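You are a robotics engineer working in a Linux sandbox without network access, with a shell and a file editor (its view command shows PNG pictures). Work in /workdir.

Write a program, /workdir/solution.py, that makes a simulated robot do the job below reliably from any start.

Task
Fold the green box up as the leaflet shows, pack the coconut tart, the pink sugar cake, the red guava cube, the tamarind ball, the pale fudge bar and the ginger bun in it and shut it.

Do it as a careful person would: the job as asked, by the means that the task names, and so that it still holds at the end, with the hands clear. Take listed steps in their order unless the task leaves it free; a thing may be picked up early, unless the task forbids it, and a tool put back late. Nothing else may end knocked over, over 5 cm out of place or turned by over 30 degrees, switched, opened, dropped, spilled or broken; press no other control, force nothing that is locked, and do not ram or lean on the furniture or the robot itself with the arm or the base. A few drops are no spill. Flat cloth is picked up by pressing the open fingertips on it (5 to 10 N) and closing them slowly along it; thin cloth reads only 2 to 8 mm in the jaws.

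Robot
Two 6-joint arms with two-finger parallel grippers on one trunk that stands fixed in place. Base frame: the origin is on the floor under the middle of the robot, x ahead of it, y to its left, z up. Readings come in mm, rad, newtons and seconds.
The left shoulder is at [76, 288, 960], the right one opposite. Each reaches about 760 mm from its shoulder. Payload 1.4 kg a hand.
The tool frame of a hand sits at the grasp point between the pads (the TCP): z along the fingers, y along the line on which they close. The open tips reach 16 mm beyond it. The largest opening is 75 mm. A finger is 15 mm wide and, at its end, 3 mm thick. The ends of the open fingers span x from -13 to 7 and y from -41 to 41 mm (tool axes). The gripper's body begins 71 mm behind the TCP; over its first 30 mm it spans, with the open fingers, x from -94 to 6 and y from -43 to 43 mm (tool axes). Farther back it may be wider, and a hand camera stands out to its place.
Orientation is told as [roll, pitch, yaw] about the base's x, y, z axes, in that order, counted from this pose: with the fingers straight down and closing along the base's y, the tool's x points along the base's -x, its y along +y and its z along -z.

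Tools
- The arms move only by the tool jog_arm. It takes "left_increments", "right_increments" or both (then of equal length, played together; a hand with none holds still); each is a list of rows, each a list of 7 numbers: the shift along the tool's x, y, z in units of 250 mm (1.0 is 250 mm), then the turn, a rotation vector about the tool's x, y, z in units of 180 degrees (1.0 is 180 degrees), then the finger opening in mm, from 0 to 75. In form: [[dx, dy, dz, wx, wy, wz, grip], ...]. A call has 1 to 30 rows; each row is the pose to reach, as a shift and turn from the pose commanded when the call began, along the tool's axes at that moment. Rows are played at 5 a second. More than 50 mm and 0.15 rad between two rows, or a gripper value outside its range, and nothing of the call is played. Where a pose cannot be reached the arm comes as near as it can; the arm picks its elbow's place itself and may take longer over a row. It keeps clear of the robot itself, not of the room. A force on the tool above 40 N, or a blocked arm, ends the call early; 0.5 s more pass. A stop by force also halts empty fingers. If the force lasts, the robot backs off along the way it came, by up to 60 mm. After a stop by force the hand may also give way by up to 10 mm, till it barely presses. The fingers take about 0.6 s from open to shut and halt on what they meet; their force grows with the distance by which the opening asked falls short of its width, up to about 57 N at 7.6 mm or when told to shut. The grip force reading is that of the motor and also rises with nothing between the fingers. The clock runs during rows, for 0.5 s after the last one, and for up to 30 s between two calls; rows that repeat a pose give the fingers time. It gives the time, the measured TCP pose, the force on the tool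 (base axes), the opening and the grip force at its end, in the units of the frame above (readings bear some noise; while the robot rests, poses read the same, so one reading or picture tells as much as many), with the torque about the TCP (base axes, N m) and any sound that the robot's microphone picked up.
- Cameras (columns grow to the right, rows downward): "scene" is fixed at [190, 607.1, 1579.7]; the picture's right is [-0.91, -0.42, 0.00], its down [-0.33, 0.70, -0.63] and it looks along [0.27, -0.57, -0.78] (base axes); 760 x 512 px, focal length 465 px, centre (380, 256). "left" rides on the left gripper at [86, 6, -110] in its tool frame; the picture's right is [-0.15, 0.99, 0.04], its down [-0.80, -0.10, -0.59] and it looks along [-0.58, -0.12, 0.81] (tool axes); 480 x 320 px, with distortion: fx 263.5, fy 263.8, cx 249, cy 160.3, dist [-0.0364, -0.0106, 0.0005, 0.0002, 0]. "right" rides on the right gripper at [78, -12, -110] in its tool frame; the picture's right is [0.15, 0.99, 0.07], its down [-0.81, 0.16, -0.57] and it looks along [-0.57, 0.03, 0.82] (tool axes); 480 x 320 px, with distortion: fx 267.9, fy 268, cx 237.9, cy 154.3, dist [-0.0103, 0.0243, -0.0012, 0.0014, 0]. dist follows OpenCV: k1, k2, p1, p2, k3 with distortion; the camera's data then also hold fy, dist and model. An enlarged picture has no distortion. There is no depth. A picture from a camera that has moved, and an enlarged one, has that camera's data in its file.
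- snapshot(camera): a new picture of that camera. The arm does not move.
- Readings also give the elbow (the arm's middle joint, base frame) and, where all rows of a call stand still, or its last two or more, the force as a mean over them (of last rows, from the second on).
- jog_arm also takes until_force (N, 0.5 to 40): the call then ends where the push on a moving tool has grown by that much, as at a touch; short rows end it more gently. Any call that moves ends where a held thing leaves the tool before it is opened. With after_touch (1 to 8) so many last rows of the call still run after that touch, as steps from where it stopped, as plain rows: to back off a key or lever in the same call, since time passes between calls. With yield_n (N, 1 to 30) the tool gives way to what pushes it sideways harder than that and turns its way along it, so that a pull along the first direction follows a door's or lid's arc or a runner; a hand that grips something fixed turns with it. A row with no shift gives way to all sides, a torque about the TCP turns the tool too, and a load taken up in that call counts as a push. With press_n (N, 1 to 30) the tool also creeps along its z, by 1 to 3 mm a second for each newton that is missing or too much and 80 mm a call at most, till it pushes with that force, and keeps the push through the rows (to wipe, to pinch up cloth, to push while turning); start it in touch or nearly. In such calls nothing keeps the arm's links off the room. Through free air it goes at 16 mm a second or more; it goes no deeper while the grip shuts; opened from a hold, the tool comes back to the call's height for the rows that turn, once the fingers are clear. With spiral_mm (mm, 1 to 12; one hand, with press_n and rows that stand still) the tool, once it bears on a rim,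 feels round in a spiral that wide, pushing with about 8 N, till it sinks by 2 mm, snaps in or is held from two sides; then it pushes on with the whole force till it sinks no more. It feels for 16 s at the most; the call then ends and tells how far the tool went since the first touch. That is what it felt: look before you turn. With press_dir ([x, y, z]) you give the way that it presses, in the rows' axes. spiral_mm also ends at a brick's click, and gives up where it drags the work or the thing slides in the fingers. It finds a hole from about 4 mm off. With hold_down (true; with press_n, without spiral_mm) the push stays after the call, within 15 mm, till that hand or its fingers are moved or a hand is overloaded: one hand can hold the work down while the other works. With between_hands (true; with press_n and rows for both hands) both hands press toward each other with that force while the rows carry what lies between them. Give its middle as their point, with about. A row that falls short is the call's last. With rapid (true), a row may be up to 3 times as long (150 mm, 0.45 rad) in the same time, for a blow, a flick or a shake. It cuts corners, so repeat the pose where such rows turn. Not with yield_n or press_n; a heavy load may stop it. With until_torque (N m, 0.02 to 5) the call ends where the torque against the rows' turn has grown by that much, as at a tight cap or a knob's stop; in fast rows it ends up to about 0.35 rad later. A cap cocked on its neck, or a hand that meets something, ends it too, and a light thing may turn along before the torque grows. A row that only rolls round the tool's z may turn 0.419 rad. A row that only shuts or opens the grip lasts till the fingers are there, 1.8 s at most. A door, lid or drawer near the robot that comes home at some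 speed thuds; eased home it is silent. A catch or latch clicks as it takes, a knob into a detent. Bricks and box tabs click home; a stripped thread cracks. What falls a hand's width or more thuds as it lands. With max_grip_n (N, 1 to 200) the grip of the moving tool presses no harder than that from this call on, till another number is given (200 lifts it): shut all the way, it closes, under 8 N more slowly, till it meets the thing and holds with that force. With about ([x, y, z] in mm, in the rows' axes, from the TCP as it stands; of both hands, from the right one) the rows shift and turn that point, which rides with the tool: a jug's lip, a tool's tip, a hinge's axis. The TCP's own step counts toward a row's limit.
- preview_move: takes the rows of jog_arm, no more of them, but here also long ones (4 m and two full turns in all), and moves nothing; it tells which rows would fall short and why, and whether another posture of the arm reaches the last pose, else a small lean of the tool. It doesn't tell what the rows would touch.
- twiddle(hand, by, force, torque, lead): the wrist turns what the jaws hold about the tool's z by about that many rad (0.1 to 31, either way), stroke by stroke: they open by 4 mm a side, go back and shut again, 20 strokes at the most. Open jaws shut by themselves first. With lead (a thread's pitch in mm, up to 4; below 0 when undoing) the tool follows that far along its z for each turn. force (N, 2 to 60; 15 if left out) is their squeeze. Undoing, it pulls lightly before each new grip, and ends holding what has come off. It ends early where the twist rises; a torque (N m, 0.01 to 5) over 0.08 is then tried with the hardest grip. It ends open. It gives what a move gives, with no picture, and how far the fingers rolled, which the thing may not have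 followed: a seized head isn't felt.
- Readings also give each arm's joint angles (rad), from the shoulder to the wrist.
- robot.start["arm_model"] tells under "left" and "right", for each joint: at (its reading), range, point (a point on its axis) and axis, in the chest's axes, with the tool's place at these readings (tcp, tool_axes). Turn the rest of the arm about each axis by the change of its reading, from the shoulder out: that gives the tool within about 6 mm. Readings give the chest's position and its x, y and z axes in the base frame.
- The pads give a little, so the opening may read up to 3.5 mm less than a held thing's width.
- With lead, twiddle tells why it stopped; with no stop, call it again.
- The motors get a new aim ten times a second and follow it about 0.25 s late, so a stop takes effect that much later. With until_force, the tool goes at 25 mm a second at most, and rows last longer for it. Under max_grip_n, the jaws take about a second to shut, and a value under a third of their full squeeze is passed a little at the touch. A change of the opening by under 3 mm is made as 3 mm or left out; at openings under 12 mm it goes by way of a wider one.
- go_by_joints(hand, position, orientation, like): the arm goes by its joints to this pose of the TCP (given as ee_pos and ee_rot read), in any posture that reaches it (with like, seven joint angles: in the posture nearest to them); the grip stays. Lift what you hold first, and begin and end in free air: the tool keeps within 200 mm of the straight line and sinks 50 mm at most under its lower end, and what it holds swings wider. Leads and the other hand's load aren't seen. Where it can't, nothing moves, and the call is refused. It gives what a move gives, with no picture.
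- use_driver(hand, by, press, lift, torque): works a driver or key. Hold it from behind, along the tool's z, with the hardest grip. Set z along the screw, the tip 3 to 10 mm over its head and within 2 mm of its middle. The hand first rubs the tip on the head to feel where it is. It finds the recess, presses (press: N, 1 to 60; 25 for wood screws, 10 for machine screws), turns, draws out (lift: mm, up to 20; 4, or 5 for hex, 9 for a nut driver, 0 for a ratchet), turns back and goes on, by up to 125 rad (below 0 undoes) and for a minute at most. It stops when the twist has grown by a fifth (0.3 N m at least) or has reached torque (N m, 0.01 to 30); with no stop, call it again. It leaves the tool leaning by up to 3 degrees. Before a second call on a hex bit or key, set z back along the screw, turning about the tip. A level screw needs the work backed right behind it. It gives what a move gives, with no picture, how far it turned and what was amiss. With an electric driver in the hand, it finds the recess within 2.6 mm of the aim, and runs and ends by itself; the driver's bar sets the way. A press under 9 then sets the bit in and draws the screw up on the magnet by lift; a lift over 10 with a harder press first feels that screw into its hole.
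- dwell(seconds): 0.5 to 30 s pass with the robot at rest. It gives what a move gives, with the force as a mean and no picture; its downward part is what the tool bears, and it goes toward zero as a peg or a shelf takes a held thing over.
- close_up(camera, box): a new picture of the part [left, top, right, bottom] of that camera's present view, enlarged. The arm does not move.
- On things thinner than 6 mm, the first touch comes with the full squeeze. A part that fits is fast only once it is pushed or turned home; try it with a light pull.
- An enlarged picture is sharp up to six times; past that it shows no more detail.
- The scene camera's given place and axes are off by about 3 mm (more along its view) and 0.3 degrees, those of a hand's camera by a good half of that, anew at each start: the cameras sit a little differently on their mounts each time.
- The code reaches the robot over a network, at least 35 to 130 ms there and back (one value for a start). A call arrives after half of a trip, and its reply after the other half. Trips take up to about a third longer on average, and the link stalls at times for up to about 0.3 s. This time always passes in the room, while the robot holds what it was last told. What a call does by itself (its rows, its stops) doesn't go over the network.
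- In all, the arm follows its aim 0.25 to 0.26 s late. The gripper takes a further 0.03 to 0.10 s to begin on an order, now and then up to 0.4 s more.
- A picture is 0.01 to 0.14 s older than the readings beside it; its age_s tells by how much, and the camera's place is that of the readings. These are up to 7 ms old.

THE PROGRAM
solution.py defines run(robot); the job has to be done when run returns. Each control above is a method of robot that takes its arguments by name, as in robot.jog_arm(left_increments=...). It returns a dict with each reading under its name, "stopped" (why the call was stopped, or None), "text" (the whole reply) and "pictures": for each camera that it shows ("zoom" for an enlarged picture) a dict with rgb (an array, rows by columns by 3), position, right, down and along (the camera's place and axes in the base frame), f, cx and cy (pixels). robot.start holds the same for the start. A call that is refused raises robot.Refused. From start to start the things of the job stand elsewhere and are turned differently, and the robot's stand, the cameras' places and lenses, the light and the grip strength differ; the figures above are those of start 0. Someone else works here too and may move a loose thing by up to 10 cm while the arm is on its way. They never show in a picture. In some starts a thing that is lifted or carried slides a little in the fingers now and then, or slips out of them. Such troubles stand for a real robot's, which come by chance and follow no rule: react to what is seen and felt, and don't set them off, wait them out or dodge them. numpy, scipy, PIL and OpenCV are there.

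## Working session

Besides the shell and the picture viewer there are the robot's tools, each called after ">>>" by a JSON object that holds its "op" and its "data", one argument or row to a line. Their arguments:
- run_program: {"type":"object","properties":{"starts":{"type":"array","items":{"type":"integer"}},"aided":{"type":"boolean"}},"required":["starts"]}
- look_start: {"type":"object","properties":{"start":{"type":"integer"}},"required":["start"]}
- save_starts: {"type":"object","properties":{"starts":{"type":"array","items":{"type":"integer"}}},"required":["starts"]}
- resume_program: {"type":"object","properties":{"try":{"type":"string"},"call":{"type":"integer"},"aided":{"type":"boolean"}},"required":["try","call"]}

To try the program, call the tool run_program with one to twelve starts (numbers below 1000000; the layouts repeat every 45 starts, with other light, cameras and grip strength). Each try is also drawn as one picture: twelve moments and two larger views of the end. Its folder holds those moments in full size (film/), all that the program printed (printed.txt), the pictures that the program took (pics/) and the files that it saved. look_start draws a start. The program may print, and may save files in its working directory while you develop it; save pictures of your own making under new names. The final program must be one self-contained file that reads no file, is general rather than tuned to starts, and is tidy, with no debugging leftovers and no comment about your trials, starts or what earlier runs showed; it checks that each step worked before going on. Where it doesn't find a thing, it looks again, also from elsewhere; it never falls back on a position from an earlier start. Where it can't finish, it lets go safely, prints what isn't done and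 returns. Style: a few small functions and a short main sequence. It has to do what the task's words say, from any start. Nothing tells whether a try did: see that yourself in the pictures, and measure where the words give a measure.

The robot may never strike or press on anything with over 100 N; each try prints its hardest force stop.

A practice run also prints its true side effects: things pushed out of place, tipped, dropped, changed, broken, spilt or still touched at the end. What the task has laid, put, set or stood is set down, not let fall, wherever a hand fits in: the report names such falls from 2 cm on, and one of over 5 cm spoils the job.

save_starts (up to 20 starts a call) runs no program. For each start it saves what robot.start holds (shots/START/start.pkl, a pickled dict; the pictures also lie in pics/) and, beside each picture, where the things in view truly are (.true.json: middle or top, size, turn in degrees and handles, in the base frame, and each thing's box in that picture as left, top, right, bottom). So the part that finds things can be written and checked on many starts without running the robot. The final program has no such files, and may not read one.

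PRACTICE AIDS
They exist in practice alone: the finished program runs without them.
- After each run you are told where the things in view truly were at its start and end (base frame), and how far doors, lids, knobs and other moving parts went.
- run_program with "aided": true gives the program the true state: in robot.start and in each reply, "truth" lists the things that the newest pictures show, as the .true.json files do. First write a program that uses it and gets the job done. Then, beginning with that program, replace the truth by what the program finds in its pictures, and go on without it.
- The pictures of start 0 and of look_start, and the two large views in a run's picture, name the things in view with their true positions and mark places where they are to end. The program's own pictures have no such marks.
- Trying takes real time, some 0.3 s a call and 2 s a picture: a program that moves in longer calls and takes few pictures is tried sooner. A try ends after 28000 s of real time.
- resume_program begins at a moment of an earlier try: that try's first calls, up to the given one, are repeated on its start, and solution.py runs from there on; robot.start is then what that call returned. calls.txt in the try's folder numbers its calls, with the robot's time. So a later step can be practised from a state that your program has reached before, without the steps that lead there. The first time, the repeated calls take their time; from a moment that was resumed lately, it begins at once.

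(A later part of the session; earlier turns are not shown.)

View /workdir/runs/174_start78/film.png

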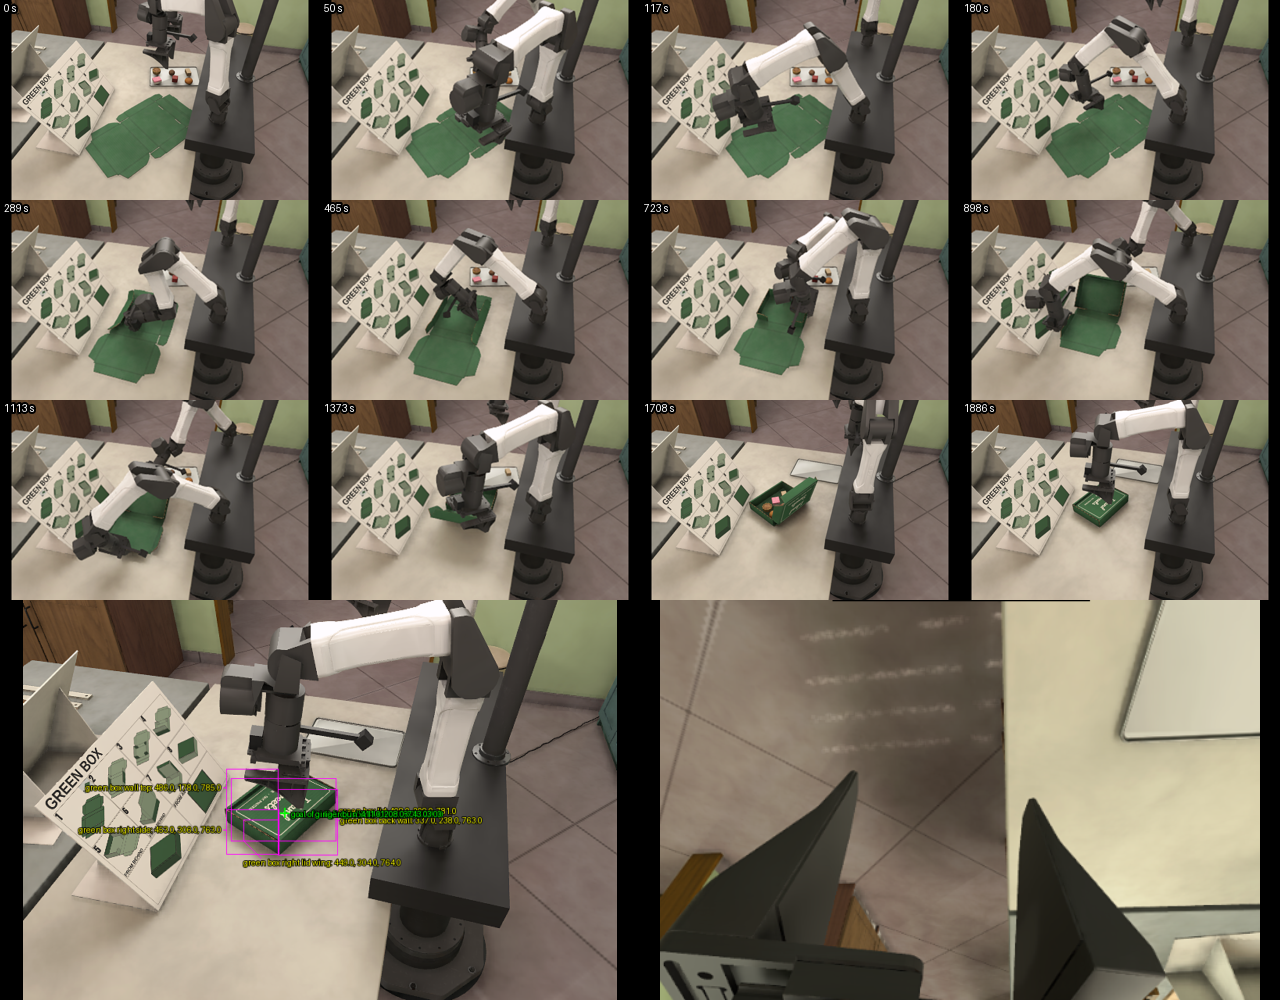

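```bash
cd /workdir; ls runs/174_start78; ls runs/174_start78/pics | grep -c png; ls runs/174_start78/pics | grep scene | grep png; ls runs/174_start78/film; head -c 600 runs/174_start78/calls.txt; cat dev/pm.py; cat src/e_fold.py | head -230
```

```text
calls.txt
film
film.png
pics
printed.txt
solution.py
132
000_scene.png
004_scene.png
102_scene.png
874_scene.png
903_scene.png
946_scene.png
956_scene.png
976_scene.png
00_0s.png
01_50s.png
02_117s.png
03_180s.png
04_289s.png
05_465s.png
06_723s.png
07_898s.png
08_1113s.png
09_1373s.png
10_1708s.png
11_1886s.png
1 2.8 s jog_arm
2 6.6 s jog_arm
3 6.6 s snapshot
4 12.1 s jog_arm
5 18.7 s jog_arm
6 19.5 s jog_arm
7 19.5 s snapshot
8 26.3 s jog_arm
9 27.1 s jog_arm
10 27.1 s snapshot
11 33.9 s jog_arm
12 34.6 s jog_arm
13 34.7 s snapshot
14 36.6 s jog_arm
15 36.6 s snapshot
16 42.4 s jog_arm
17 42.5 s snapshot
18 46.4 s jog_arm
19 46.4 s snapshot
20 50.2 s jog_arm
21 50.2 s snapshot
22 55.2 s jog_arm
23 55.3 s snapshot
24 57.7 s jog_arm
25 57.8 s snapshot
26 59.8 s jog_arm
27 59.8 s snapshot
28 61.7 s jog_arm
29 61.8 s snapshot
30 65.5 s jog_arm
31 65.6 s snapshot
32 68.6 s jog_arm
33 68.6 s snapshot
34 7# pm.py RUN_startS cols width n1 n2 ...
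import sys,glob,cv2,numpy as np
cols,w=int(sys.argv[2]),int(sys.argv[3]);ims=[]
for n in sys.argv[4:]:
    f=glob.glob(f'/workdir/runs/{sys.argv[1]}/pics/{int(n):03d}_*.png')[0]
    im=cv2.resize((255*(cv2.imread(f)/255.)**.7).astype(np.uint8),(w,w*2//3),interpolation=cv2.INTER_AREA);cv2.putText(im,n,(3,14),0,.5,(0,0,255),1);ims.append(im)
while len(ims)%cols: ims.append(ims[0]*0)
cv2.imwrite('/tmp/m.png',np.vstack([np.hstack(ims[i:i+cols]) for i in range(0,len(ims),cols)]))


# ---------------------------------------------------------------- folding

SIDES = "near side", "far side"
WORK_Y, ROLL_Y, LID_Y = 280, 242, 168
PACKING, CLOSING = (365, 170), (420, 205, 66)


class Crease:
    """Hand poses across one panel's crease. Tilt leans the hand the way that the panel folds."""

    def __init__(self, place, name, along=20, slant=0):
        panel = PANELS[name]
        spot, camera = {"side": (along * Y, Y if place.yaw > -12 else -Y),
                        "wing": (212 * Y, -Y), "flap": (-25 * X, -X)}[name[-4:]]
        self.level = turn(X, slant) @ upright(camera)
        self.place, self.hinge, self.out = place, panel.hinge + spot, panel.out
        self.width = ((panel.outline - panel.hinge[:2]) @ panel.out[:2]).max()

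    def way(self, u, z, tilt, grip, press=0.0, lever=0.0):
        return Way(self.place.at(*(self.hinge + u * self.out + z * Z)),
                   self.place.R @ turn(np.cross(self.out, Z), tilt) @ self.level,
                   grip, -press * Z, lever * self.level[:, 1] @ self.out)

    def straddle(self, inside, tilt, span, z=CARD, press=0.0):
        """The inner fingertip is this far inside the crease."""
        u, rise = polar(tilt) * span / 2
        return self.way(u - inside, z + rise, tilt, span, press, -span / 2)

    def outer(self, u, z, tilt, span):
        """The outer fingertip is this far outside the crease."""
        return self.way(*([u, z] - polar(tilt) * span / 2), tilt, span)

    def pinch(self, angle, radius, grip=0.0, z=2.0):
        u, rise = radius * polar(angle)
        return self.way(u, z + rise, angle - 90, grip)


def most(arm, way_at, values):
    """The first of the values whose way point is within reach."""
    for value in values:
        if arm.solve(way_at(value)) is not None:
            return value
    raise Trouble(f"the {arm.name} hand cannot reach its work")


def sprung(angle):
    """Where a crease comes to rest after it was held at an angle."""
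    return max(0, min(0.59 * angle, angle - 14))


def stroke(arm, crease, rest):
    """Pin the card with one fingertip and lever the panel's edge up with the other."""
    inside = 69 - crease.width * polar(rest)[0]
    land = crease.straddle(inside, -6, 75, z=7, press=4)
    arm.go(crease.straddle(inside, -6, 75, z=40))
    arm.settle(crease.straddle(inside, -6, 75, z=22))
    arm.go(land._replace(force=0 * Z), land._replace(lever=-land.lever),
           crease.straddle(inside, -3.5, 75, press=27)._replace(lever=0.3 * land.lever), speed=30)
    arm.grip(0, 19, 1.0)
    way = crease.straddle(min(inside, inside + arm.width - 67), 10, arm.width)
    arm.go(way._replace(grip=0, force=-27 * (Z + 0.2 * crease.place.R @ crease.out)), speed=40, wait=4)
    arm.grip(75)
    arm.go(arm.way._replace(force=0 * Z), crease.straddle(inside, 0, 75, z=45))


def catch(arm, crease, rest):
    """Take a raised panel by its faces. Gives the radius at which it is held."""
    edge, top = crease.width * polar(rest)
    tilt = most(arm, lambda t: crease.outer(edge + 20, 4, t - 3, 50), range(int(np.clip(rest - 60, -25, 0)), 10, 3))
    z = max(0, 4 + 30 * polar(tilt)[1], top - 30)
    low, held = crease.outer(max(edge - 7, 7), z, tilt, 13), crease.pinch(90 + tilt, crease.width - top + z - 4)
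    arm.swing(crease.outer(edge + 20, top + 35, tilt, 55))
    arm.settle(crease.outer(edge + 16, z + 8, tilt, 55))
    press = -np.interp(apart(low.p, arm.points[0]), [200, 340], [0, 9]) * Z * (rest < 45)  # a bent arm is stiff
    arm.go(crease.outer(edge + 8, z, tilt, 48), crease.outer(max(edge - 2, 14), z, tilt, 32)._replace(force=press),
           crease.outer(max(edge - 4, 14), z + 2, tilt, 22)._replace(force=press),
           low._replace(force=0.7 * press), speed=35, max_grip_n=200)
    arm.grip(0, wait=0)
    arm.go(held, speed=60, wait=0.6)
    if not 1 < arm.width < 7:
        raise Trouble("the fingers missed the panel")
    return (arm.pose()[0][2] - crease.place.origin[2] - 2) / polar(tilt)[0]


def inspect(arm, box, name):
    """Measure a panel from above its crease."""
    crease = Crease(box.place, name)
    measure(arm, box, first(arm, (crease.straddle(inside, 0, 75, z=100) for inside in (55, 75, 95))), name)
    return Crease(box.place, name)


def fold_up(arm, box, name, angle, enough, goal):
    """Raise a panel off the table, carry the box to a place by it, bend it to an angle and let it spring back."""
    crease = inspect(arm, box, name)
    for strokes in range(9):
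        if box[name] > 23 - 1.3 * strokes:
            break
        stroke(arm, crease, box[name])
        box[name] += 0.3 * (28 - box[name])
        crease = inspect(arm, box, name)
    for _ in range(2):
        if box[name] < enough:
            radius = catch(arm, crease, box[name])
            arm.go(crease.pinch(90, radius), speed=80)
            box[name] = max(box[name], sprung(84))
            carry(arm, box, goal)
            crease.place = goal
            angle = most(arm, lambda a: crease.pinch(a + 3, radius), range(angle, 80, -1))
            box[name] = sprung(angle)
            arc = [crease.pinch(a, radius) for a in np.linspace(88, angle, 4)]
            arm.go(*arc, speed=70, wait=10)
            arm.go(*arc[::-1], speed=100)
            arm.settle(arc[0], 4)
            arm.grip(60)
            arm.go(crease.pinch(88, 80, 60))
            crease, angle = inspect(arm, box, name), angle + 5
    if box[name] < enough - 8:
        raise Trouble(f"the {name} stands at only {box[name]:.0f} degrees")


def carry(arm, box, goal):
    """Slide the held box to a place. It is drawn clear of the things beside and behind it before it is turned."""
    start, way = box.place, arm.way
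    gap = goal.at(*MIDDLE) - start.at(*MIDDLE)
    via = start._replace(origin=start.origin + [min(gap[0], -0.3 * abs(start.yaw)), max(gap[1], 0), 0])
    ways = []
    for share in np.linspace(0, 1, 2 + int(abs(goal.yaw - start.yaw) / 15)):
        place = via.toward(goal, share)
        R = place.R @ start.R.T
        ways.append(way._replace(p=place.origin + R @ (way.p - start.origin) + 2 * Z, R=R @ way.R))
    arm.go(*ways, speed=80)
    if arm.width < 1:
        raise Trouble("the box slipped out")
    box.place = goal


def drag(arm, box, goal, spot):
    """Slide the box to a place, without turning it, with the open fingertips pressed on a spot."""
    start, box.place = box.place, goal._replace(yaw=box.place.yaw)
    begin = Way(start.at(*spot, CARD), DOWN, 75)
    end = begin._replace(p=begin.p + (goal.origin - start.origin) * [1, 1.3, 0])  # the fingers slip sideways
    hold_down(arm, begin, 10)
    force = 4 * unit(end.p - begin.p) - 10 * Z
    arm.go(begin._replace(force=force), end._replace(force=force), speed=70, wait=0.4)
    arm.go(end._replace(force=-6 * Z), end, end._replace(p=end.p + 50 * Z), speed=80)


def bring(arm, box, goal, tolerance=10):
    """Move the box, by a standing side if it has one, until it is seen at the place."""
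    for _ in range(6):
        place = box.place
        walls = [name for name in SIDES[::-1] if box[name] > 60 and box["base"] < 15
                 and arm.solve(Crease(place, name).pinch(box[name], 80)) is not None]
        square = not walls or abs(place.yaw - goal.yaw) < tolerance / 2
        if square and apart(place.origin, goal.origin) < tolerance:
            return
        if walls:
            pinch(arm, Crease(place, walls[0], -10).pinch(box[walls[0]], 27), 38)
            carry(arm, box, goal)
            arm.settle(arm.way._replace(p=arm.way.p - 2 * Z), 3)
            release(arm, 38)
        else:
            spots = [(0, 200)] + [(0, 20), (-60, 60), (60, 60)] * int(box["base"] < 15)
            drag(arm, box, goal, min(spots, key=lambda spot: np.linalg.norm(place.at(*spot)[:2] - [390, 300])))
        survey(arm, box, (0, 170 if box["base"] > 15 else 20))
        tolerance += 2
    raise Trouble("the box does not slide into place")


def workable(arm, box, name):
    crease = Crease(box.place, name)
    return crease.outer(55, 0, 0, 0).p[0] > 242 and arm.solve(crease.outer(70, 40, -8, 55), margin=0.08) is not None


def sides_up(left, right, box):
    survey(left, box, (0, 20), *SIDES)
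    for name in sorted(SIDES, key=lambda name: not workable(left, box, name)):
        lift_x, bend_x, enough = (412, 382, 79) if name == "near side" else (372, 393, 86)
        if box[name] < enough:
            if not workable(left, box, name):
                bring(left, box, box.place.moved(lift_x, WORK_Y))
            fold_up(left, box, name, 154, enough, box.place.moved(bend_x, WORK_Y))


def lean(direction, tilt):
    """Tool axes with the fingers leaning toward a direction, one above the other."""
    across = np.cross(heading(direction), Z)
    return turn(across, tilt) @ upright(-across)


def drawn_back(way, distance, upward=0):
    return way._replace(p=way.p + distance * unit(upward * Z - way.R[:, 2]), force=0 * Z)


def clear_of(arm, way):
    """The way point drawn well back along the fingers, or as nearly so as the arm reaches."""
    ways = (drawn_back(way, distance, upward) for distance in (78, 60, 45, 25) for upward in (0, 2))
    return next((back for back in ways if arm.solve(back, margin=0.05) is not None), way)


def pinch(arm, way, opening, thickness=(1, 5), force=200):
    """Come down along the fingers onto a standing wall and take hold of it."""
    way = way._replace(grip=opening)
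    arm.swing(clear_of(arm, way))
    arm.settle(drawn_back(way, 32), 3)
    arm.settle(way, 3)
    arm.grip(0, force, 0.8)
    if not thickness[0] < arm.width < thickness[1]:
        raise Trouble("the fingers missed the card")


def release(arm, opening=40):
    """Open, and draw back along the fingers."""
    arm.grip(opening)
    arm.go(clear_of(arm, arm.way))


def hold_down(arm, way, force):
    arm.swing(way._replace(p=way.p + 75 * Z))
    arm.settle(way._replace(p=way.p + 14 * Z), 4)
    arm.go(way, way._replace(force=-force * Z), speed=30)


def stand_by(right, box):
    """The right hand waits in front of the box."""
    right.swing(Way(box.place.origin * Z + [340, min(box.place.origin[1] - 290, -40), 170], lean(80, 45), 0))
```

```bash
cd /workdir && cat > dev/fc.py <<'EOF'
import sys,glob,cv2,numpy as np
run=sys.argv[1];l,t,r,b=map(int,sys.argv[2:6])
fs=sorted(glob.glob(f'/workdir/runs/{run}/film/*.png'))+sorted(glob.glob(f'/workdir/runs/{run}/pics/*scene.png'))
ims=[]
for f in fs:
    im=cv2.imread(f);im=cv2.resize(im,(760,512))[t:b,l:r];im=cv2.resize(im,(300,300*(b-t)//(r-l)));cv2.putText(im,f.split('/')[-1][:-4],(3,14),0,.5,(0,0,255),1);ims.append(im)
while len(ims)%4: ims.append(ims[0]*0)
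cv2.imwrite('/tmp/m.png',np.vstack([np.hstack(ims[i:i+4]) for i in range(0,len(ims),4)]))
EOF
python dev/fc.py 174_start78 310 120 540 260; sed -n 230,492p src/e_fold.py
```

```text
def ear_in(left, box, name):
    side, end = np.sign(PANELS[name].outline[0])
    place, wall = box.place, 106.5 + 29 * polar(box[PANELS[name].parent])[0]

    def way(angle, x=108.5):
        along = heading(end * (90 + side * angle))
        return Way(place.at(*(35 * along + [side * x, end * 78, 29])), upright(side * place.R @ along), 0)

    angles = np.linspace(max(box[name], 0), 150, 11)
    pinch(left, way(angles[0], wall + 2), 50)
    left.go(*map(way, angles), speed=130, wait=8)
    if left.width < 1:
        raise Trouble(f"the {name} slipped out")
    box[name] = box.seen[4 + INDEX[name]] = 88
    left.go(way(120), way(88), speed=130)
    release(left, 30)


def ears_in(left, right, box):
    bring(left, box, box.place.moved(388, WORK_Y))
    for side, which in (NEAR, "near "), (FAR, "far "):
        ears = [which + "front ear", which + "back ear"]
        if min(box[ear] for ear in ears) < 70:
            stand_by(right, box)
            hold_down(right, Way(box.place.at(-side * 76, -160, CARD), lean(box.place.yaw + 88, 45), 0), 10)
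            for ear in ears:
                if box[ear] < 70:
                    ear_in(left, box, ear)
            right.step(70 * Z)
            stand_by(right, box)
        survey(left, box, (35 + side * 85, 0))


def pitched(place, way, angle):
    """The way point turned up about the crease between base and back wall."""
    R, pivot = turn(place.R @ X, -angle), place.at(0, 81.5)
    return way._replace(p=pivot + R @ (way.p - pivot), R=R @ way.R)


def at_front(place, x, u, z, tilt, grip=0, aim=88):
    """The right hand's upper fingertip, `u` outside the front crease."""
    R = lean(place.yaw + aim, tilt)
    return Way(place.at(x, -81.5 - u, z) - grip / 2 * R[:, 1], R, grip, 0 * Z, grip / 2)


def under_rim(place, x, front, top, inner, tilt, **hand):
    """The fingertip on the outside of the inner wall, with the way to push as its force."""
    slope = front + top + inner
    rim = [0, CARD / 2] + 42.5 * polar(front) + 7.3 * polar(front + top) + 41 * polar(slope)
    touch = max(slope, 105 - tilt)
    way = at_front(place, x, *(rim - 15 * polar(touch) + 3 * polar(touch - 90)), tilt, **hand)
    return way._replace(force=place.R @ [0, *polar(90 - slope)])


def follow(arm, way_at, keys, limit, ahead=4):
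    """Push along a path through these keys, with the force raised until the card gives way."""
    path = [way_at(*key) for a, b in zip(keys, keys[1:])
            for key in np.linspace(a, b, int(np.linalg.norm(way_at(*a).p - way_at(*b).p) / 2), endpoint=False)]
    points, here, aside, push = np.array([way.p for way in path]), 0, 0 * Z, 1.5
    arm.go(path[0]._replace(force=0 * Z), speed=50)
    for _ in range(len(path) + 20):
        aim, normal = path[min(here + ahead, len(path) - 1)], path[here].force
        aside = aside - normal * (aside @ normal)
        arm.go(aim._replace(force=push * normal + aside), speed=60)
        p = arm.pose()[0]
        here = int(np.linalg.norm(points - p, axis=1).argmin())
        if here >= len(path) - 2:
            return
        aside = np.clip(aside + 0.08 * (points[here] - p), -9, 9)
        push = np.clip(push + 0.17 * (aim.p - p) @ normal, 0, limit)
    raise Trouble("the card does not give way")


FRONT = "front", "top", "inner"
LOCKED = 90, 81, 98, 90, 90


def front_wall_up(left, right, box):
    """Tip the box so that a finger gets under the front wall, and bend that up."""
    if box["front"] > 20:
        return
    bring(left, box, box.place.moved(388, WORK_Y), tolerance=12)
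    place = box.place
    wall = Crease(place, "near side", 35).pinch
    pinch(left, wall(box["near side"], 16), 45)
    left.go(*(pitched(place, wall(90, 16), angle) for angle in (0, 8, 19)), speed=60)
    right.swing(at_front(place, -30, 140, 65, 50, aim=80))
    right.settle(at_front(place, -30, 110, 25, 50, aim=80), 4)
    right.go(under_rim(place, -30, 24, 7, 6, 50, aim=80)._replace(force=0 * Z), speed=60)
    left.go(pitched(place, wall(90, 16), 8), wall(box["near side"], 16)._replace(force=-3 * Z), speed=40)
    follow(right, lambda *key: under_rim(place, -30, *key, aim=80), [(26, 7, 6, 50), (72, 7, 6, 50)], 9, ahead=6)
    right.go(right.way, wait=6)
    box["front"] = 33
    right.go(under_rim(place, -30, 50, 2, 2, 50, aim=80)._replace(force=0 * Z),
             at_front(place, -30, 90, 35, 50, aim=80), at_front(place, -30, 120, 60, 50, aim=80), speed=60)
    stand_by(right, box)
    carry(left, box, place.moved(388, ROLL_Y))
    release(left, 45)
    survey(left, box, (0, -60), "front")
    if box["front"] < 20:
        raise Trouble("the front wall lies flat again")


def roll_keys(box, *keys):
    """Angles of the front creases from where they are now through these, each with the hand's tilt."""
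    keys, rolled = np.array(keys), np.maximum(keys, [box[name] for name in FRONT] + [0])
    rolled[:, 3] = np.interp(rolled[:, :3].sum(1), keys[:, :3].sum(1), keys[:, 3])
    return rolled


def astride(place, u, z, tilt, grip, force):
    """The right hand's fingers on both sides of the front wall, pressing down."""
    return at_front(place, -65, u, z, tilt, grip, aim=90)._replace(force=-force * Z)


def roll_over(right, box):
    """Push the front wall up against the ears, and its top over them."""
    def rim(*key):
        return under_rim(box.place, -65, *key, grip=np.interp(key[3], [42, 54], [40, 10]), aim=90)

    keys = roll_keys(box, (0, 0, 0, 54), (65, 6, 5, 45), (91, 7, 6, 36), (95, 45, 10, 33), (95, 72, 10, 32))
    begin = rim(*keys[0])._replace(force=0 * Z)
    right.swing(begin._replace(p=begin.p + box.place.R @ [0, -30, 25]))
    right.settle(begin._replace(p=begin.p + box.place.R @ [0, -14, 4]), 4)
    follow(right, rim, keys, 14)
    right.go(right.way._replace(force=right.way.force * [0.3, 0.3, 1]), speed=30)
    box["front"], box["top"], box["inner"], right.clicks = 52, 55, 55, 0


def roll_down(right, box):
    """Press on the inner wall until it sinks into the box."""
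    for force in range(4, 22, 2):
        right.go(astride(box.place, -36, 40, 29, 40, force), speed=10, wait=0.4)
        if right.pose()[0][2] < box.place.origin[2] + 13:
            return


def clasp(right, box, force):
    """Shut the fingers on the outer and the inner wall."""
    way = functools.partial(astride, box.place)
    tilt = most(right, lambda tilt: way(-25, 30, tilt, 30, 0), range(6, 20))
    right.go(way(-29, 25, tilt + 5, 35, force), way(-20, 22, tilt, 25, 0.7 * force), way(-4, 22, tilt, 0, 0),
             speed=15, wait=1, max_grip_n=200)


def lock_tabs(right, box):
    """Draw the box near enough to hold its front wall upright, and work the tabs into their slots."""
    box.place = box.place.moved(385, LID_Y)
    way = functools.partial(astride, box.place)
    z = right.pose()[0][2] - box.place.origin[2] + 2
    right.go(way(-4, z, -3, 0, 0), speed=50, wait=1)
    for squeeze, force in (20, 22), (28, 28), (36, 33), (24, 28):
        if right.clicks < 2:
            right.go(way(-4, 16, 0, 0, 0), speed=40, wait=0.4)
            right.go(way(-10, 14, 0, 13, 0), speed=60, wait=0.4, max_grip_n=200)
            right.settle(way(-10, 27, 0, 13, 0), 3)
            right.go(way(-4, 27, 0, 0, 0), speed=999, wait=0.8)
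            right.go(way(-4, 27, 0, 0, force), speed=25, wait=1.6, max_grip_n=squeeze)
    right.go(way(-4, 16, 0, 0, 0), speed=40, wait=0.4)
    right.go(way(-10, 16, 0, 12, 0), speed=999)
    right.go(way(-46, 22, 0, 72, 0), speed=30, max_grip_n=200)
    release(right, 72)


def front_wall_over(left, right, box):
    if box["front"] < 80:
        bring(left, box, box.place.moved(388, ROLL_Y), tolerance=14)
        walls = (Crease(box.place, "near side", 42, slant).pinch for slant in range(-30, -15, 2))
        wall, straight = most(left, lambda wall: drawn_back(wall(box["near side"], 20), 40), walls), box["inner"] < 35
        pinch(left, wall(box["near side"], 20), 40)
        left.go(wall(91, 20), wall(91, 20)._replace(force=-15 * Z), speed=30)
        roll_over(right, box)
        left.go(wall(89, 20), speed=30)
        release(left)  # a side that is held keeps the top from folding fully
        if straight:
            roll_down(right, box)
        clasp(right, box, 12 * straight)
    else:
        rest(left, 0.6)
        pinch(right, astride(box.place, -4, 20, 0, 0, 0), 45, thickness=(6, 14))
    box.seen = box.state.copy()
    box["front"], box["top"], box["inner"], box["near side"], box["far side"] = LOCKED
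    lock_tabs(right, box)
    stand_by(right, box)
    view = survey(left, box, (0, -60), *FRONT, *SIDES)
    if box["front"] < 80 or not right.clicks:
        raise Trouble("the tabs do not hold")
    box["front"], box["top"], box["inner"], box["near side"], box["far side"] = LOCKED
    worked(box.robot, box.look, view)


def prop(place, angle, back=0):
    """The right hand's fingers under the tipped base."""
    y, z = 125 * polar(angle)
    return Way(place.at(-25, 81.5 - y - back, z - 4), lean(place.yaw + 75, 68), 0)


def back_wall_up(left, right, box):
    """Tip the tray up against its lid, which stays on the table, and prop it there."""
    def way(place, angle, lift=0.0):
        hold = pitched(place, Way(place.at(0, -77.8, 18), place.R @ turn(Y, -22) @ DOWN, 0), angle)
        return hold._replace(p=hold.p + lift * Z)

    if box["base"] > 30:
        return
    pinch(left, way(box.place, 0), 45, thickness=(6, 12))
    left.go(way(box.place, 0, 3), way(box.place.moved(385, LID_Y), 0, 3), speed=80)
    place = box.place = box.place.moved(385, LID_Y)
    angle = most(left, lambda a: way(place, a + 3), range(90, 50, -2))
    left.go(*(way(place, a) for a in np.linspace(0, angle, 9)), wait=4)
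    right.swing(prop(place, 47, back=90))
    right.settle(prop(place, 47), 3)
    left.go(*(way(place, a) for a in np.linspace(angle, 49, 4)))
    box["base"], box["back"] = 45, 0
    release(left, 45)
    survey(left, box, (0, 170), "base")
    if box["base"] < 30:
        raise Trouble("the tray does not stay tipped")


def wings_up(left, right, box):
    for name, x in ("far wing", 385), ("near wing", 425):
        if box[name] < 42:
            if not workable(left, box, name):
                bring(left, box, box.place.moved(x, LID_Y))
            fold_up(left, box, name, 92, 45, box.place.moved(810 - x, LID_Y))


def flap_in(left, right, box):
    """Fold the lid's flap over, and press its crease flat so that it stays in."""
    if box["flap"] > 88:
        return
    fold_up(left, box, "flap", 140, 76, box.place.moved(385, LID_Y))
    way = functools.partial(Crease(box.place, "flap").straddle, 48, 20)
    left.swing(way(70, z=60))
    left.settle(way(70, z=15), 3)
    left.go(way(70), way(70, press=18), speed=30)
    left.go(way(21, press=18), speed=20, wait=6, max_grip_n=200)
    left.go(way(70, press=18), speed=30)
    left.go(way(70), way(70, z=60))
    box["flap"] = 98
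    survey(left, box, (0, 240), "flap")
    if box["flap"] < 88:
        raise Trouble("the flap does not stay in")


def set_down(left, right, box):
    """Lift the lid by its flap, so that the tray sinks onto the table."""
    def way(place, angle):
        return pitched(place, Crease(place, "flap").pinch(box["flap"], 22), -angle)

    if box["base"] > 15:
        pinch(left, way(box.place, 0), 45)
        right.step(-140 * box.place.R @ Y)
        left.go(*(way(box.place, angle) for angle in (15, 30, 40)), speed=80)
        box.place, box["base"], box["back"] = box.place.moved(*PACKING), 0, 37
        left.go(way(box.place, 40))
        release(left, 45)
    stand_by(right, box)
    survey(left, box, (0, 20), "back")
    if box["back"] < 25:
        raise Trouble("the back wall does not stay up")
```

View /tmp/m.png

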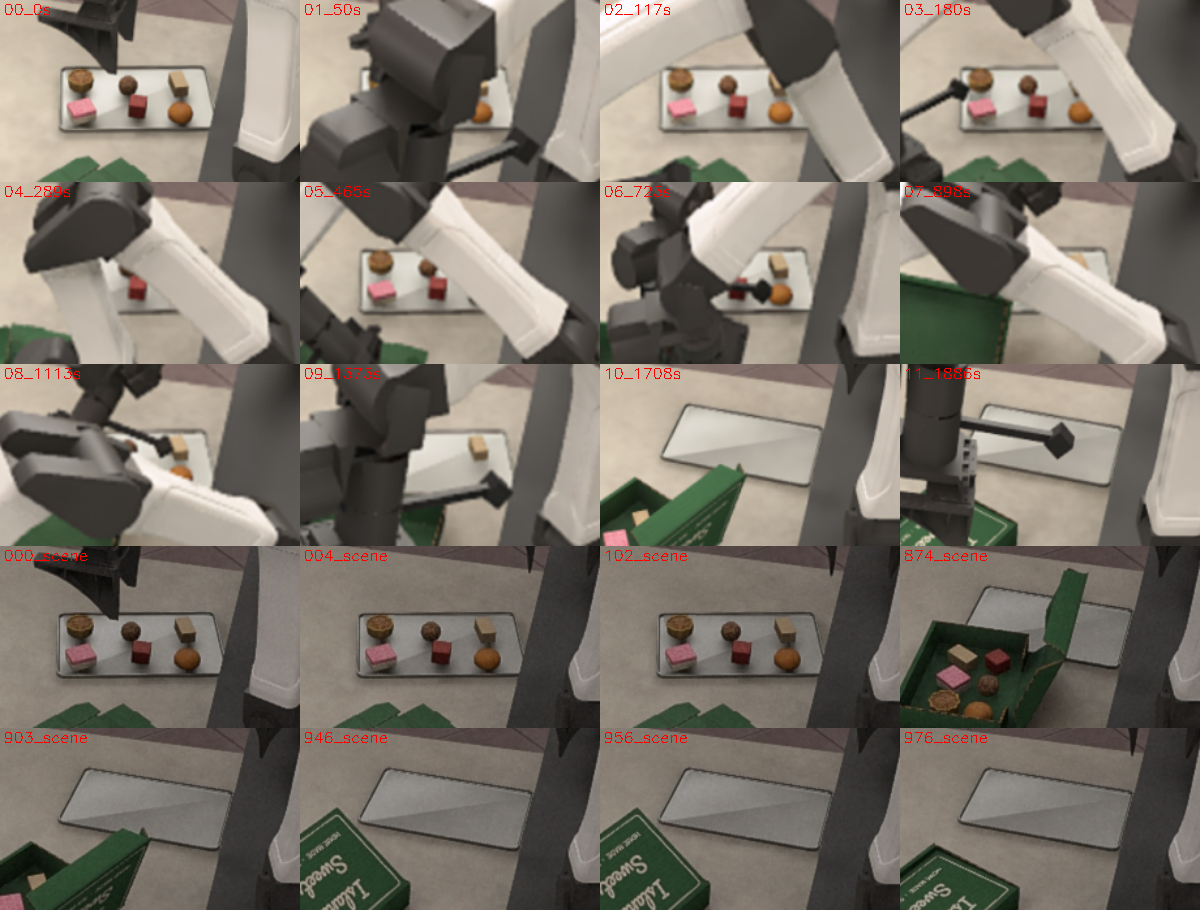

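```bash
cd /workdir && cat src/g_shut.py; cat src/c_cal.py; ls runs/174_start78/pics | grep png | tail -32 | tr '\n' ' '; ls runs/174_start123/pics | grep png | tail -22 | tr '\n' ' '
```

```text
# ---------------------------------------------------------------- shutting

LID = "back", "lid", "near wing", "far wing"
# Standing, with the wings in, resting on the flap, and shut.
LID_POSES = (48, 28, 53, 53), (84, 60, 87, 87), (86, 80, 87, 87), (89, 93, 87, 87)


def on_lid(place, back, lid, x, along, depth):
    """A point so far along the lid from its crease, and so deep under it."""
    crease = [81.5, CARD / 2] + 43.5 * polar(back)
    return place.at(x, *(crease + along * polar(back + lid) + depth * polar(back + lid + 90)))


def lid_over(left, right, box):
    """Push the lid over until it stands up by itself. The right hand keeps the box from sliding."""
    def way(back, lid, tilt, off=0, beyond=0, force=0):
        slope = max(0, 109 - tilt - back - lid)
        along, depth = np.array([154 + beyond, -4 - off]) - 27 * polar(slope)
        R = place.R @ turn(X, -tilt) @ turn(Y, -15 - max(0, tilt) / 3) @ DOWN
        push = place.R @ [0, *polar(back + lid + 90 + slope)]
        return Way(on_lid(place, back, lid, 0, along, depth), R, 0, force * push)

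    def stop(y, z):
        return Way(place.at(0, y, z), lean(place.yaw + 80, 48), 0)

    if box["back"] + box["lid"] > 62:
        return
    bring(left, box, box.place.moved(*PACKING), tolerance=20)
    place, now = box.place, (box["back"], box["lid"], 70 - box["back"] - box["lid"])
    right.swing(stop(-130, 90))
    right.settle(stop(-95, 30), 3)
    right.go(stop(-82, 30), speed=30)
    left.swing(way(*now, off=15, beyond=70))
    left.go(way(*now, off=15))
    keys = (60, 3, 8), (75, 5, -9), (88, 8, -22), (88, 28, -22), (88, 45, -15), (88, 54, -8)
    left.go(way(*now), *(way(*key, force=2) for key in keys), speed=80, wait=10)
    box["back"], box["lid"] = 48, 26
    left.go(way(70, 45, -15), way(52, 30, -5), way(52, 28, -5, off=25), way(52, 28, -5, off=25, beyond=60), speed=60)
    right.go(stop(-110, 40), stop(-220, 150))
    survey(left, box, (0, 90), "back", "lid", slant=10)
    if box["back"] + box["lid"] < 62:
        raise Trouble("the lid does not stand up")


def at_wing(place, side, back, lid, off, squeeze=0, down=0):
    """Shut fingers laid on the outside of a wing. They pull forward, so that the back wall comes up first."""
    keys = (66, 90, 28, 0) if side == FAR else (40, 89, 28, 0), (35, 91, 28, 5), (8, 96, 28, 22)
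    tilt, along, depth, pull = (np.interp(back + lid, [74, 104, 145], values) for values in zip(*keys))
    return Way(on_lid(place, back, lid, side * (97 + off), along, depth) - pull * place.R @ Y,
               place.R @ turn(X, -tilt) @ turn(Y, 21 * side) @ upright(Y), 0, place.R @ [-side * squeeze, 0, -down])


def wings_in(left, right, box):
    """Squeeze the wings between both hands and lower the lid until they are between the side walls."""
    bring(left, box, box.place.moved(*CLOSING), tolerance=9)
    place, now, hands = box.place, np.array([box["back"], box["lid"]]), {left: FAR, right: NEAR}
    for arm, side in hands.items():
        arm.swing(at_wing(place, side, *now, 74))
        arm.settle(at_wing(place, side, *now, 42), 3)
    keys = [(*now, 32, 0, 0), (*(now + 1), 3, 5.5, 0), (72, 40, 1, 6, 0),
            (88, 50, 0, 8, 0.5), (90, 61, 0, 8, 1), (90, 68, 0, 8, 1)]
    trims = np.zeros((2, 3))
    for key in np.vstack([np.linspace(a, b, 5)[1:] for a, b in zip(keys, keys[1:])]):
        ways = [at_wing(place, side, *key) for side in hands.values()]
        left.go_both(*([shifted(arm, way, place.R @ trim)] for arm, way, trim in zip(hands, ways, trims)), 3)
        misses = np.array([way.p - arm.pose()[0] for way, arm in zip(ways, hands)]) @ place.R
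        if misses[0, 0] - misses[1, 0] > 25:
            break  # a finger has slipped off its wing
        misses[:, 2] -= misses[:, 2].mean() * (key[4] == 0)
        trims = np.clip(trims + 0.6 * misses, [-10, -25, -25], [10, 25, 25])
    back = (90, 65, 14), (90, 61, 36), (88, 45, 36), (72, 40, 36), (55, 30, 36)
    left.go_both(*([shifted(arm, at_wing(place, side, *np.minimum(angles, key[:2]), 0), side * off * place.R @ X)
                    for *angles, off in back] for arm, side in hands.items()), 4)


def tuck_flap(left, right, box):
    """One fingertip lowers the lid while the other nudges the flap in behind the front wall."""
    def way(slope, along, tilt=3, force=1, up=0):
        R = box.place.R @ turn(X, tilt) @ upright(-X)
        return Way(on_lid(box.place, 88, slope - 88, 0, along, -2) - 35 * R[:, 1] + up * Z, R, 70, -force * Z, 35)

    now = box["back"] + box["lid"]
    low = np.clip(now, 159, 168)
    left.swing(way(now, 110, -6, 0, up=65))
    left.settle(way(now, 110, 0, 0, up=25), 4)
    left.settle(way(low, 108), 3)
    left.go(way(low, 72)._replace(force=1.5 * box.place.R @ Y - Z), speed=30)
    follow(left, way, [(low, 72, 3), (172, 60, 3), (180, 66, -4)], 7)
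    left.go(way(181, 70, -4, 10), speed=10, wait=4)
    left.go(way(179, 70, -4, 0), way(179, 70, -4, 0, up=60), speed=60)


def measure_lid(left, right, box):
    """Find the box from above, and measure from the side how far its lid is down."""
    worked(box.robot, overview, left, box, *LID, choices=LID_POSES)
    rest(left, 0.8)
    right.swing(vantage(right, box, (0, -10, 45), slant=58, distance=330))
    box.look(hand_view(right), *LID, choices=LID_POSES)
    rest(right, 0.6)


def shut(left, right, box):
    for _ in range(3):
        (wings_in if box["back"] + box["lid"] < 125 else tuck_flap)(left, right, box)
        measure_lid(left, right, box)
        if box["back"] + box["lid"] > 177:
            return
    raise Trouble("the lid is not shut")


def scene_view(robot, around=None):
    """A picture from the fixed camera: the whole, or the part around some points."""
    if around is None:
        return View(robot.snapshot(camera="scene")["pictures"]["scene"], fixed=True)
    whole = scene_view(robot)
    pixels = whole.project(around)
    part = np.clip([pixels.min(0), pixels.max(0)], 0, whole.clear.shape[::-1]).astype(int).ravel().tolist()
    return View(robot.close_up(camera="scene", box=part)["pictures"]["zoom"], fixed=True)


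def hand_view(arm):
    """A picture from the hand's camera, with the hand itself masked."""
    view = View(arm.robot.snapshot(camera=arm.name)["pictures"][arm.name])
    p, R = arm.pose()
    view.p, view.R = p + R @ arm.eye, R @ arm.eye_axes
    for side in -1, 1:
        finger = (FINGER + arm.width / 2 * Y) * [1, side, 1]
        cv2.fillConvexPoly(view.clear, cv2.convexHull(np.int32(view.project(p + finger @ R.T))), 0)
    view.clear[int(0.81 * len(view.clear)):] = 0
    return view


FINGER = np.array([(8, -3, 3), (8, 6, 3), (-8, -3, 3), (10, -3, -71), (10, 28, -62), (-91, 30, -60), (-91, -4, -60)])


def upright(camera):
    """Tool axes with the fingers straight down and the hand's camera on this side."""
    return np.column_stack([camera, np.cross(camera, Z), -Z])


def heading(degrees):
    return np.r_[polar(degrees), 0]


def gaze(arm, target, eye, camera, grip=75):
    """The way point that shows the target above the fingertips, seen from `eye`."""
    level = upright(camera)
    now, wanted = level @ unit([-0.36, 0, 0.93]), unit(target - eye)
    R = exp(unit(np.cross(now, wanted)) * np.arccos(now @ wanted)) @ level
    return Way(eye - R @ arm.eye, R, grip)


def rest(arm, swivel=0.0):
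    """Draw the arm back above its base, turned away from the other one by `swivel` rad."""
    q = [swivel * np.sign(arm.points[0, 1] * arm.axes[0, 2]), 0, 1.75, 1.25, 1.57, 0]
    arm.swing(Way(*arm.forward(q + arm.offset)[:2], arm.way.grip))


def make_way(left, right, otherwise=False):
    """Turn the arms out of the fixed camera's view, in the way that suits its side or else in the other."""
    from_left = (left.robot.start["pictures"]["scene"]["position"][1] > 0) != otherwise
    rest(right, 0.6 if from_left else 1.7)
    rest(left, -1.3 if from_left else 1.7)


def find_flat(left, right):
    """The state of the flat box, with the table's height, as the fixed camera sees it."""
    flat = np.zeros(len(PANELS))
    for otherwise in False, True:
        make_way(left, right, otherwise)
        view = scene_view(left.robot)
        seen = fit(view, search(view, np.r_[0, 0, TABLE, 0, flat], 180), np.r_[30, 30, 20, 10, flat], reach=10)
        if seen.support > 0.55:
            return seen.state
    raise Trouble("the box is not to be seen")


def viewpoints(arm, place, low, high):
    """Hand poses of all sorts, within the given corners, that show the flat box."""
    dice = np.random.default_rng(int(arm.reply["t"] / 100))
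    for _ in range(3000):
        eye = dice.uniform(low, high) + place.origin * Z
        target = place.at(*dice.uniform([-80, -120], [80, 220]))
        way = gaze(arm, target, eye, heading(dice.uniform(0, 360)))
        sight = target - eye
        if (way.p[2] > place.origin[2] + 80 and 270 < way.p[0] < 500 and way.R[2, 2] < -0.6
                and 180 < np.linalg.norm(sight) < -1.7 * sight[2] and roomy(way)
                and arm.solve(way, margin=0.15) is not None):
            yield way


def calibrate(arm, state, ways):
    """Find the joints' offsets, and how the arm's base and camera sit, from views of the flat box."""
    spread = np.r_[0.01, 0.015, 0.015, 0.06, 0.02, 0.06, 15, 8, 5, [2.5] * 3, [0.003] * 3]
    eye, eye_axes, errors, sights = arm.eye, arm.eye_axes, 0 * spread, []

    def misses(errors):
        arm.offset, arm.shift, slid, twist = np.split(errors * spread, [6, 9, 12])
        arm.eye, arm.eye_axes = eye + slid, exp(twist) @ eye_axes
        found = [errors]
        for q, seen_p, seen_R, weight in sights:
            p, R, _ = arm.forward(q + arm.offset)
            miss = np.r_[seen_p - p - R @ arm.eye, 200 * log(seen_R @ (R @ arm.eye_axes).T)]
            found.append(2 * np.arcsinh(weight @ miss / 2))
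        return np.concatenate(found)

    for way in itertools.islice(ways, 60):
        if not worked(arm.robot, arm.swing, way):
            continue
        view = hand_view(arm)
        seen = fit(view, state, 0 * state, unrest=30, reach=70 if len(sights) < 3 else 25)
        if seen.support > 0.68:
            weight = np.linalg.cholesky(np.linalg.inv(np.linalg.inv(seen.weight) / 2 + 0.6 * np.eye(6))).T
            sights.append((arm.q, view.p + seen.shake[:3], exp(seen.shake[3:] / 200) @ view.R, weight))
            errors = least_squares(misses, errors, max_nfev=4).x
            misses(errors)
        if len(sights) == 16:
            return
    raise Trouble(f"the {arm.name} camera does not see the box well enough")
794_left.png 797_right.png 799_right.png 801_right.png 803_right.png 805_right.png 807_right.png 809_right.png 811_right.png 813_right.png 815_right.png 818_right.png 836_left.png 849_left.png 859_left.png 874_scene.png 875_zoom.png 878_right.png 889_left.png 903_scene.png 904_zoom.png 907_right.png 918_left.png 946_scene.png 947_zoom.png 950_right.png 956_scene.png 957_zoom.png 960_right.png 976_scene.png 977_zoom.png 980_right.png 835_right.png 852_left.png 855_right.png 857_right.png 859_right.png 861_right.png 863_right.png 865_right.png 867_right.png 869_right.png 871_right.png 874_right.png 877_right.png 896_left.png 909_left.png 920_left.png 951_scene.png 952_zoom.png 956_right.png 974_scene.png 975_zoom.png 979_right.png 
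```

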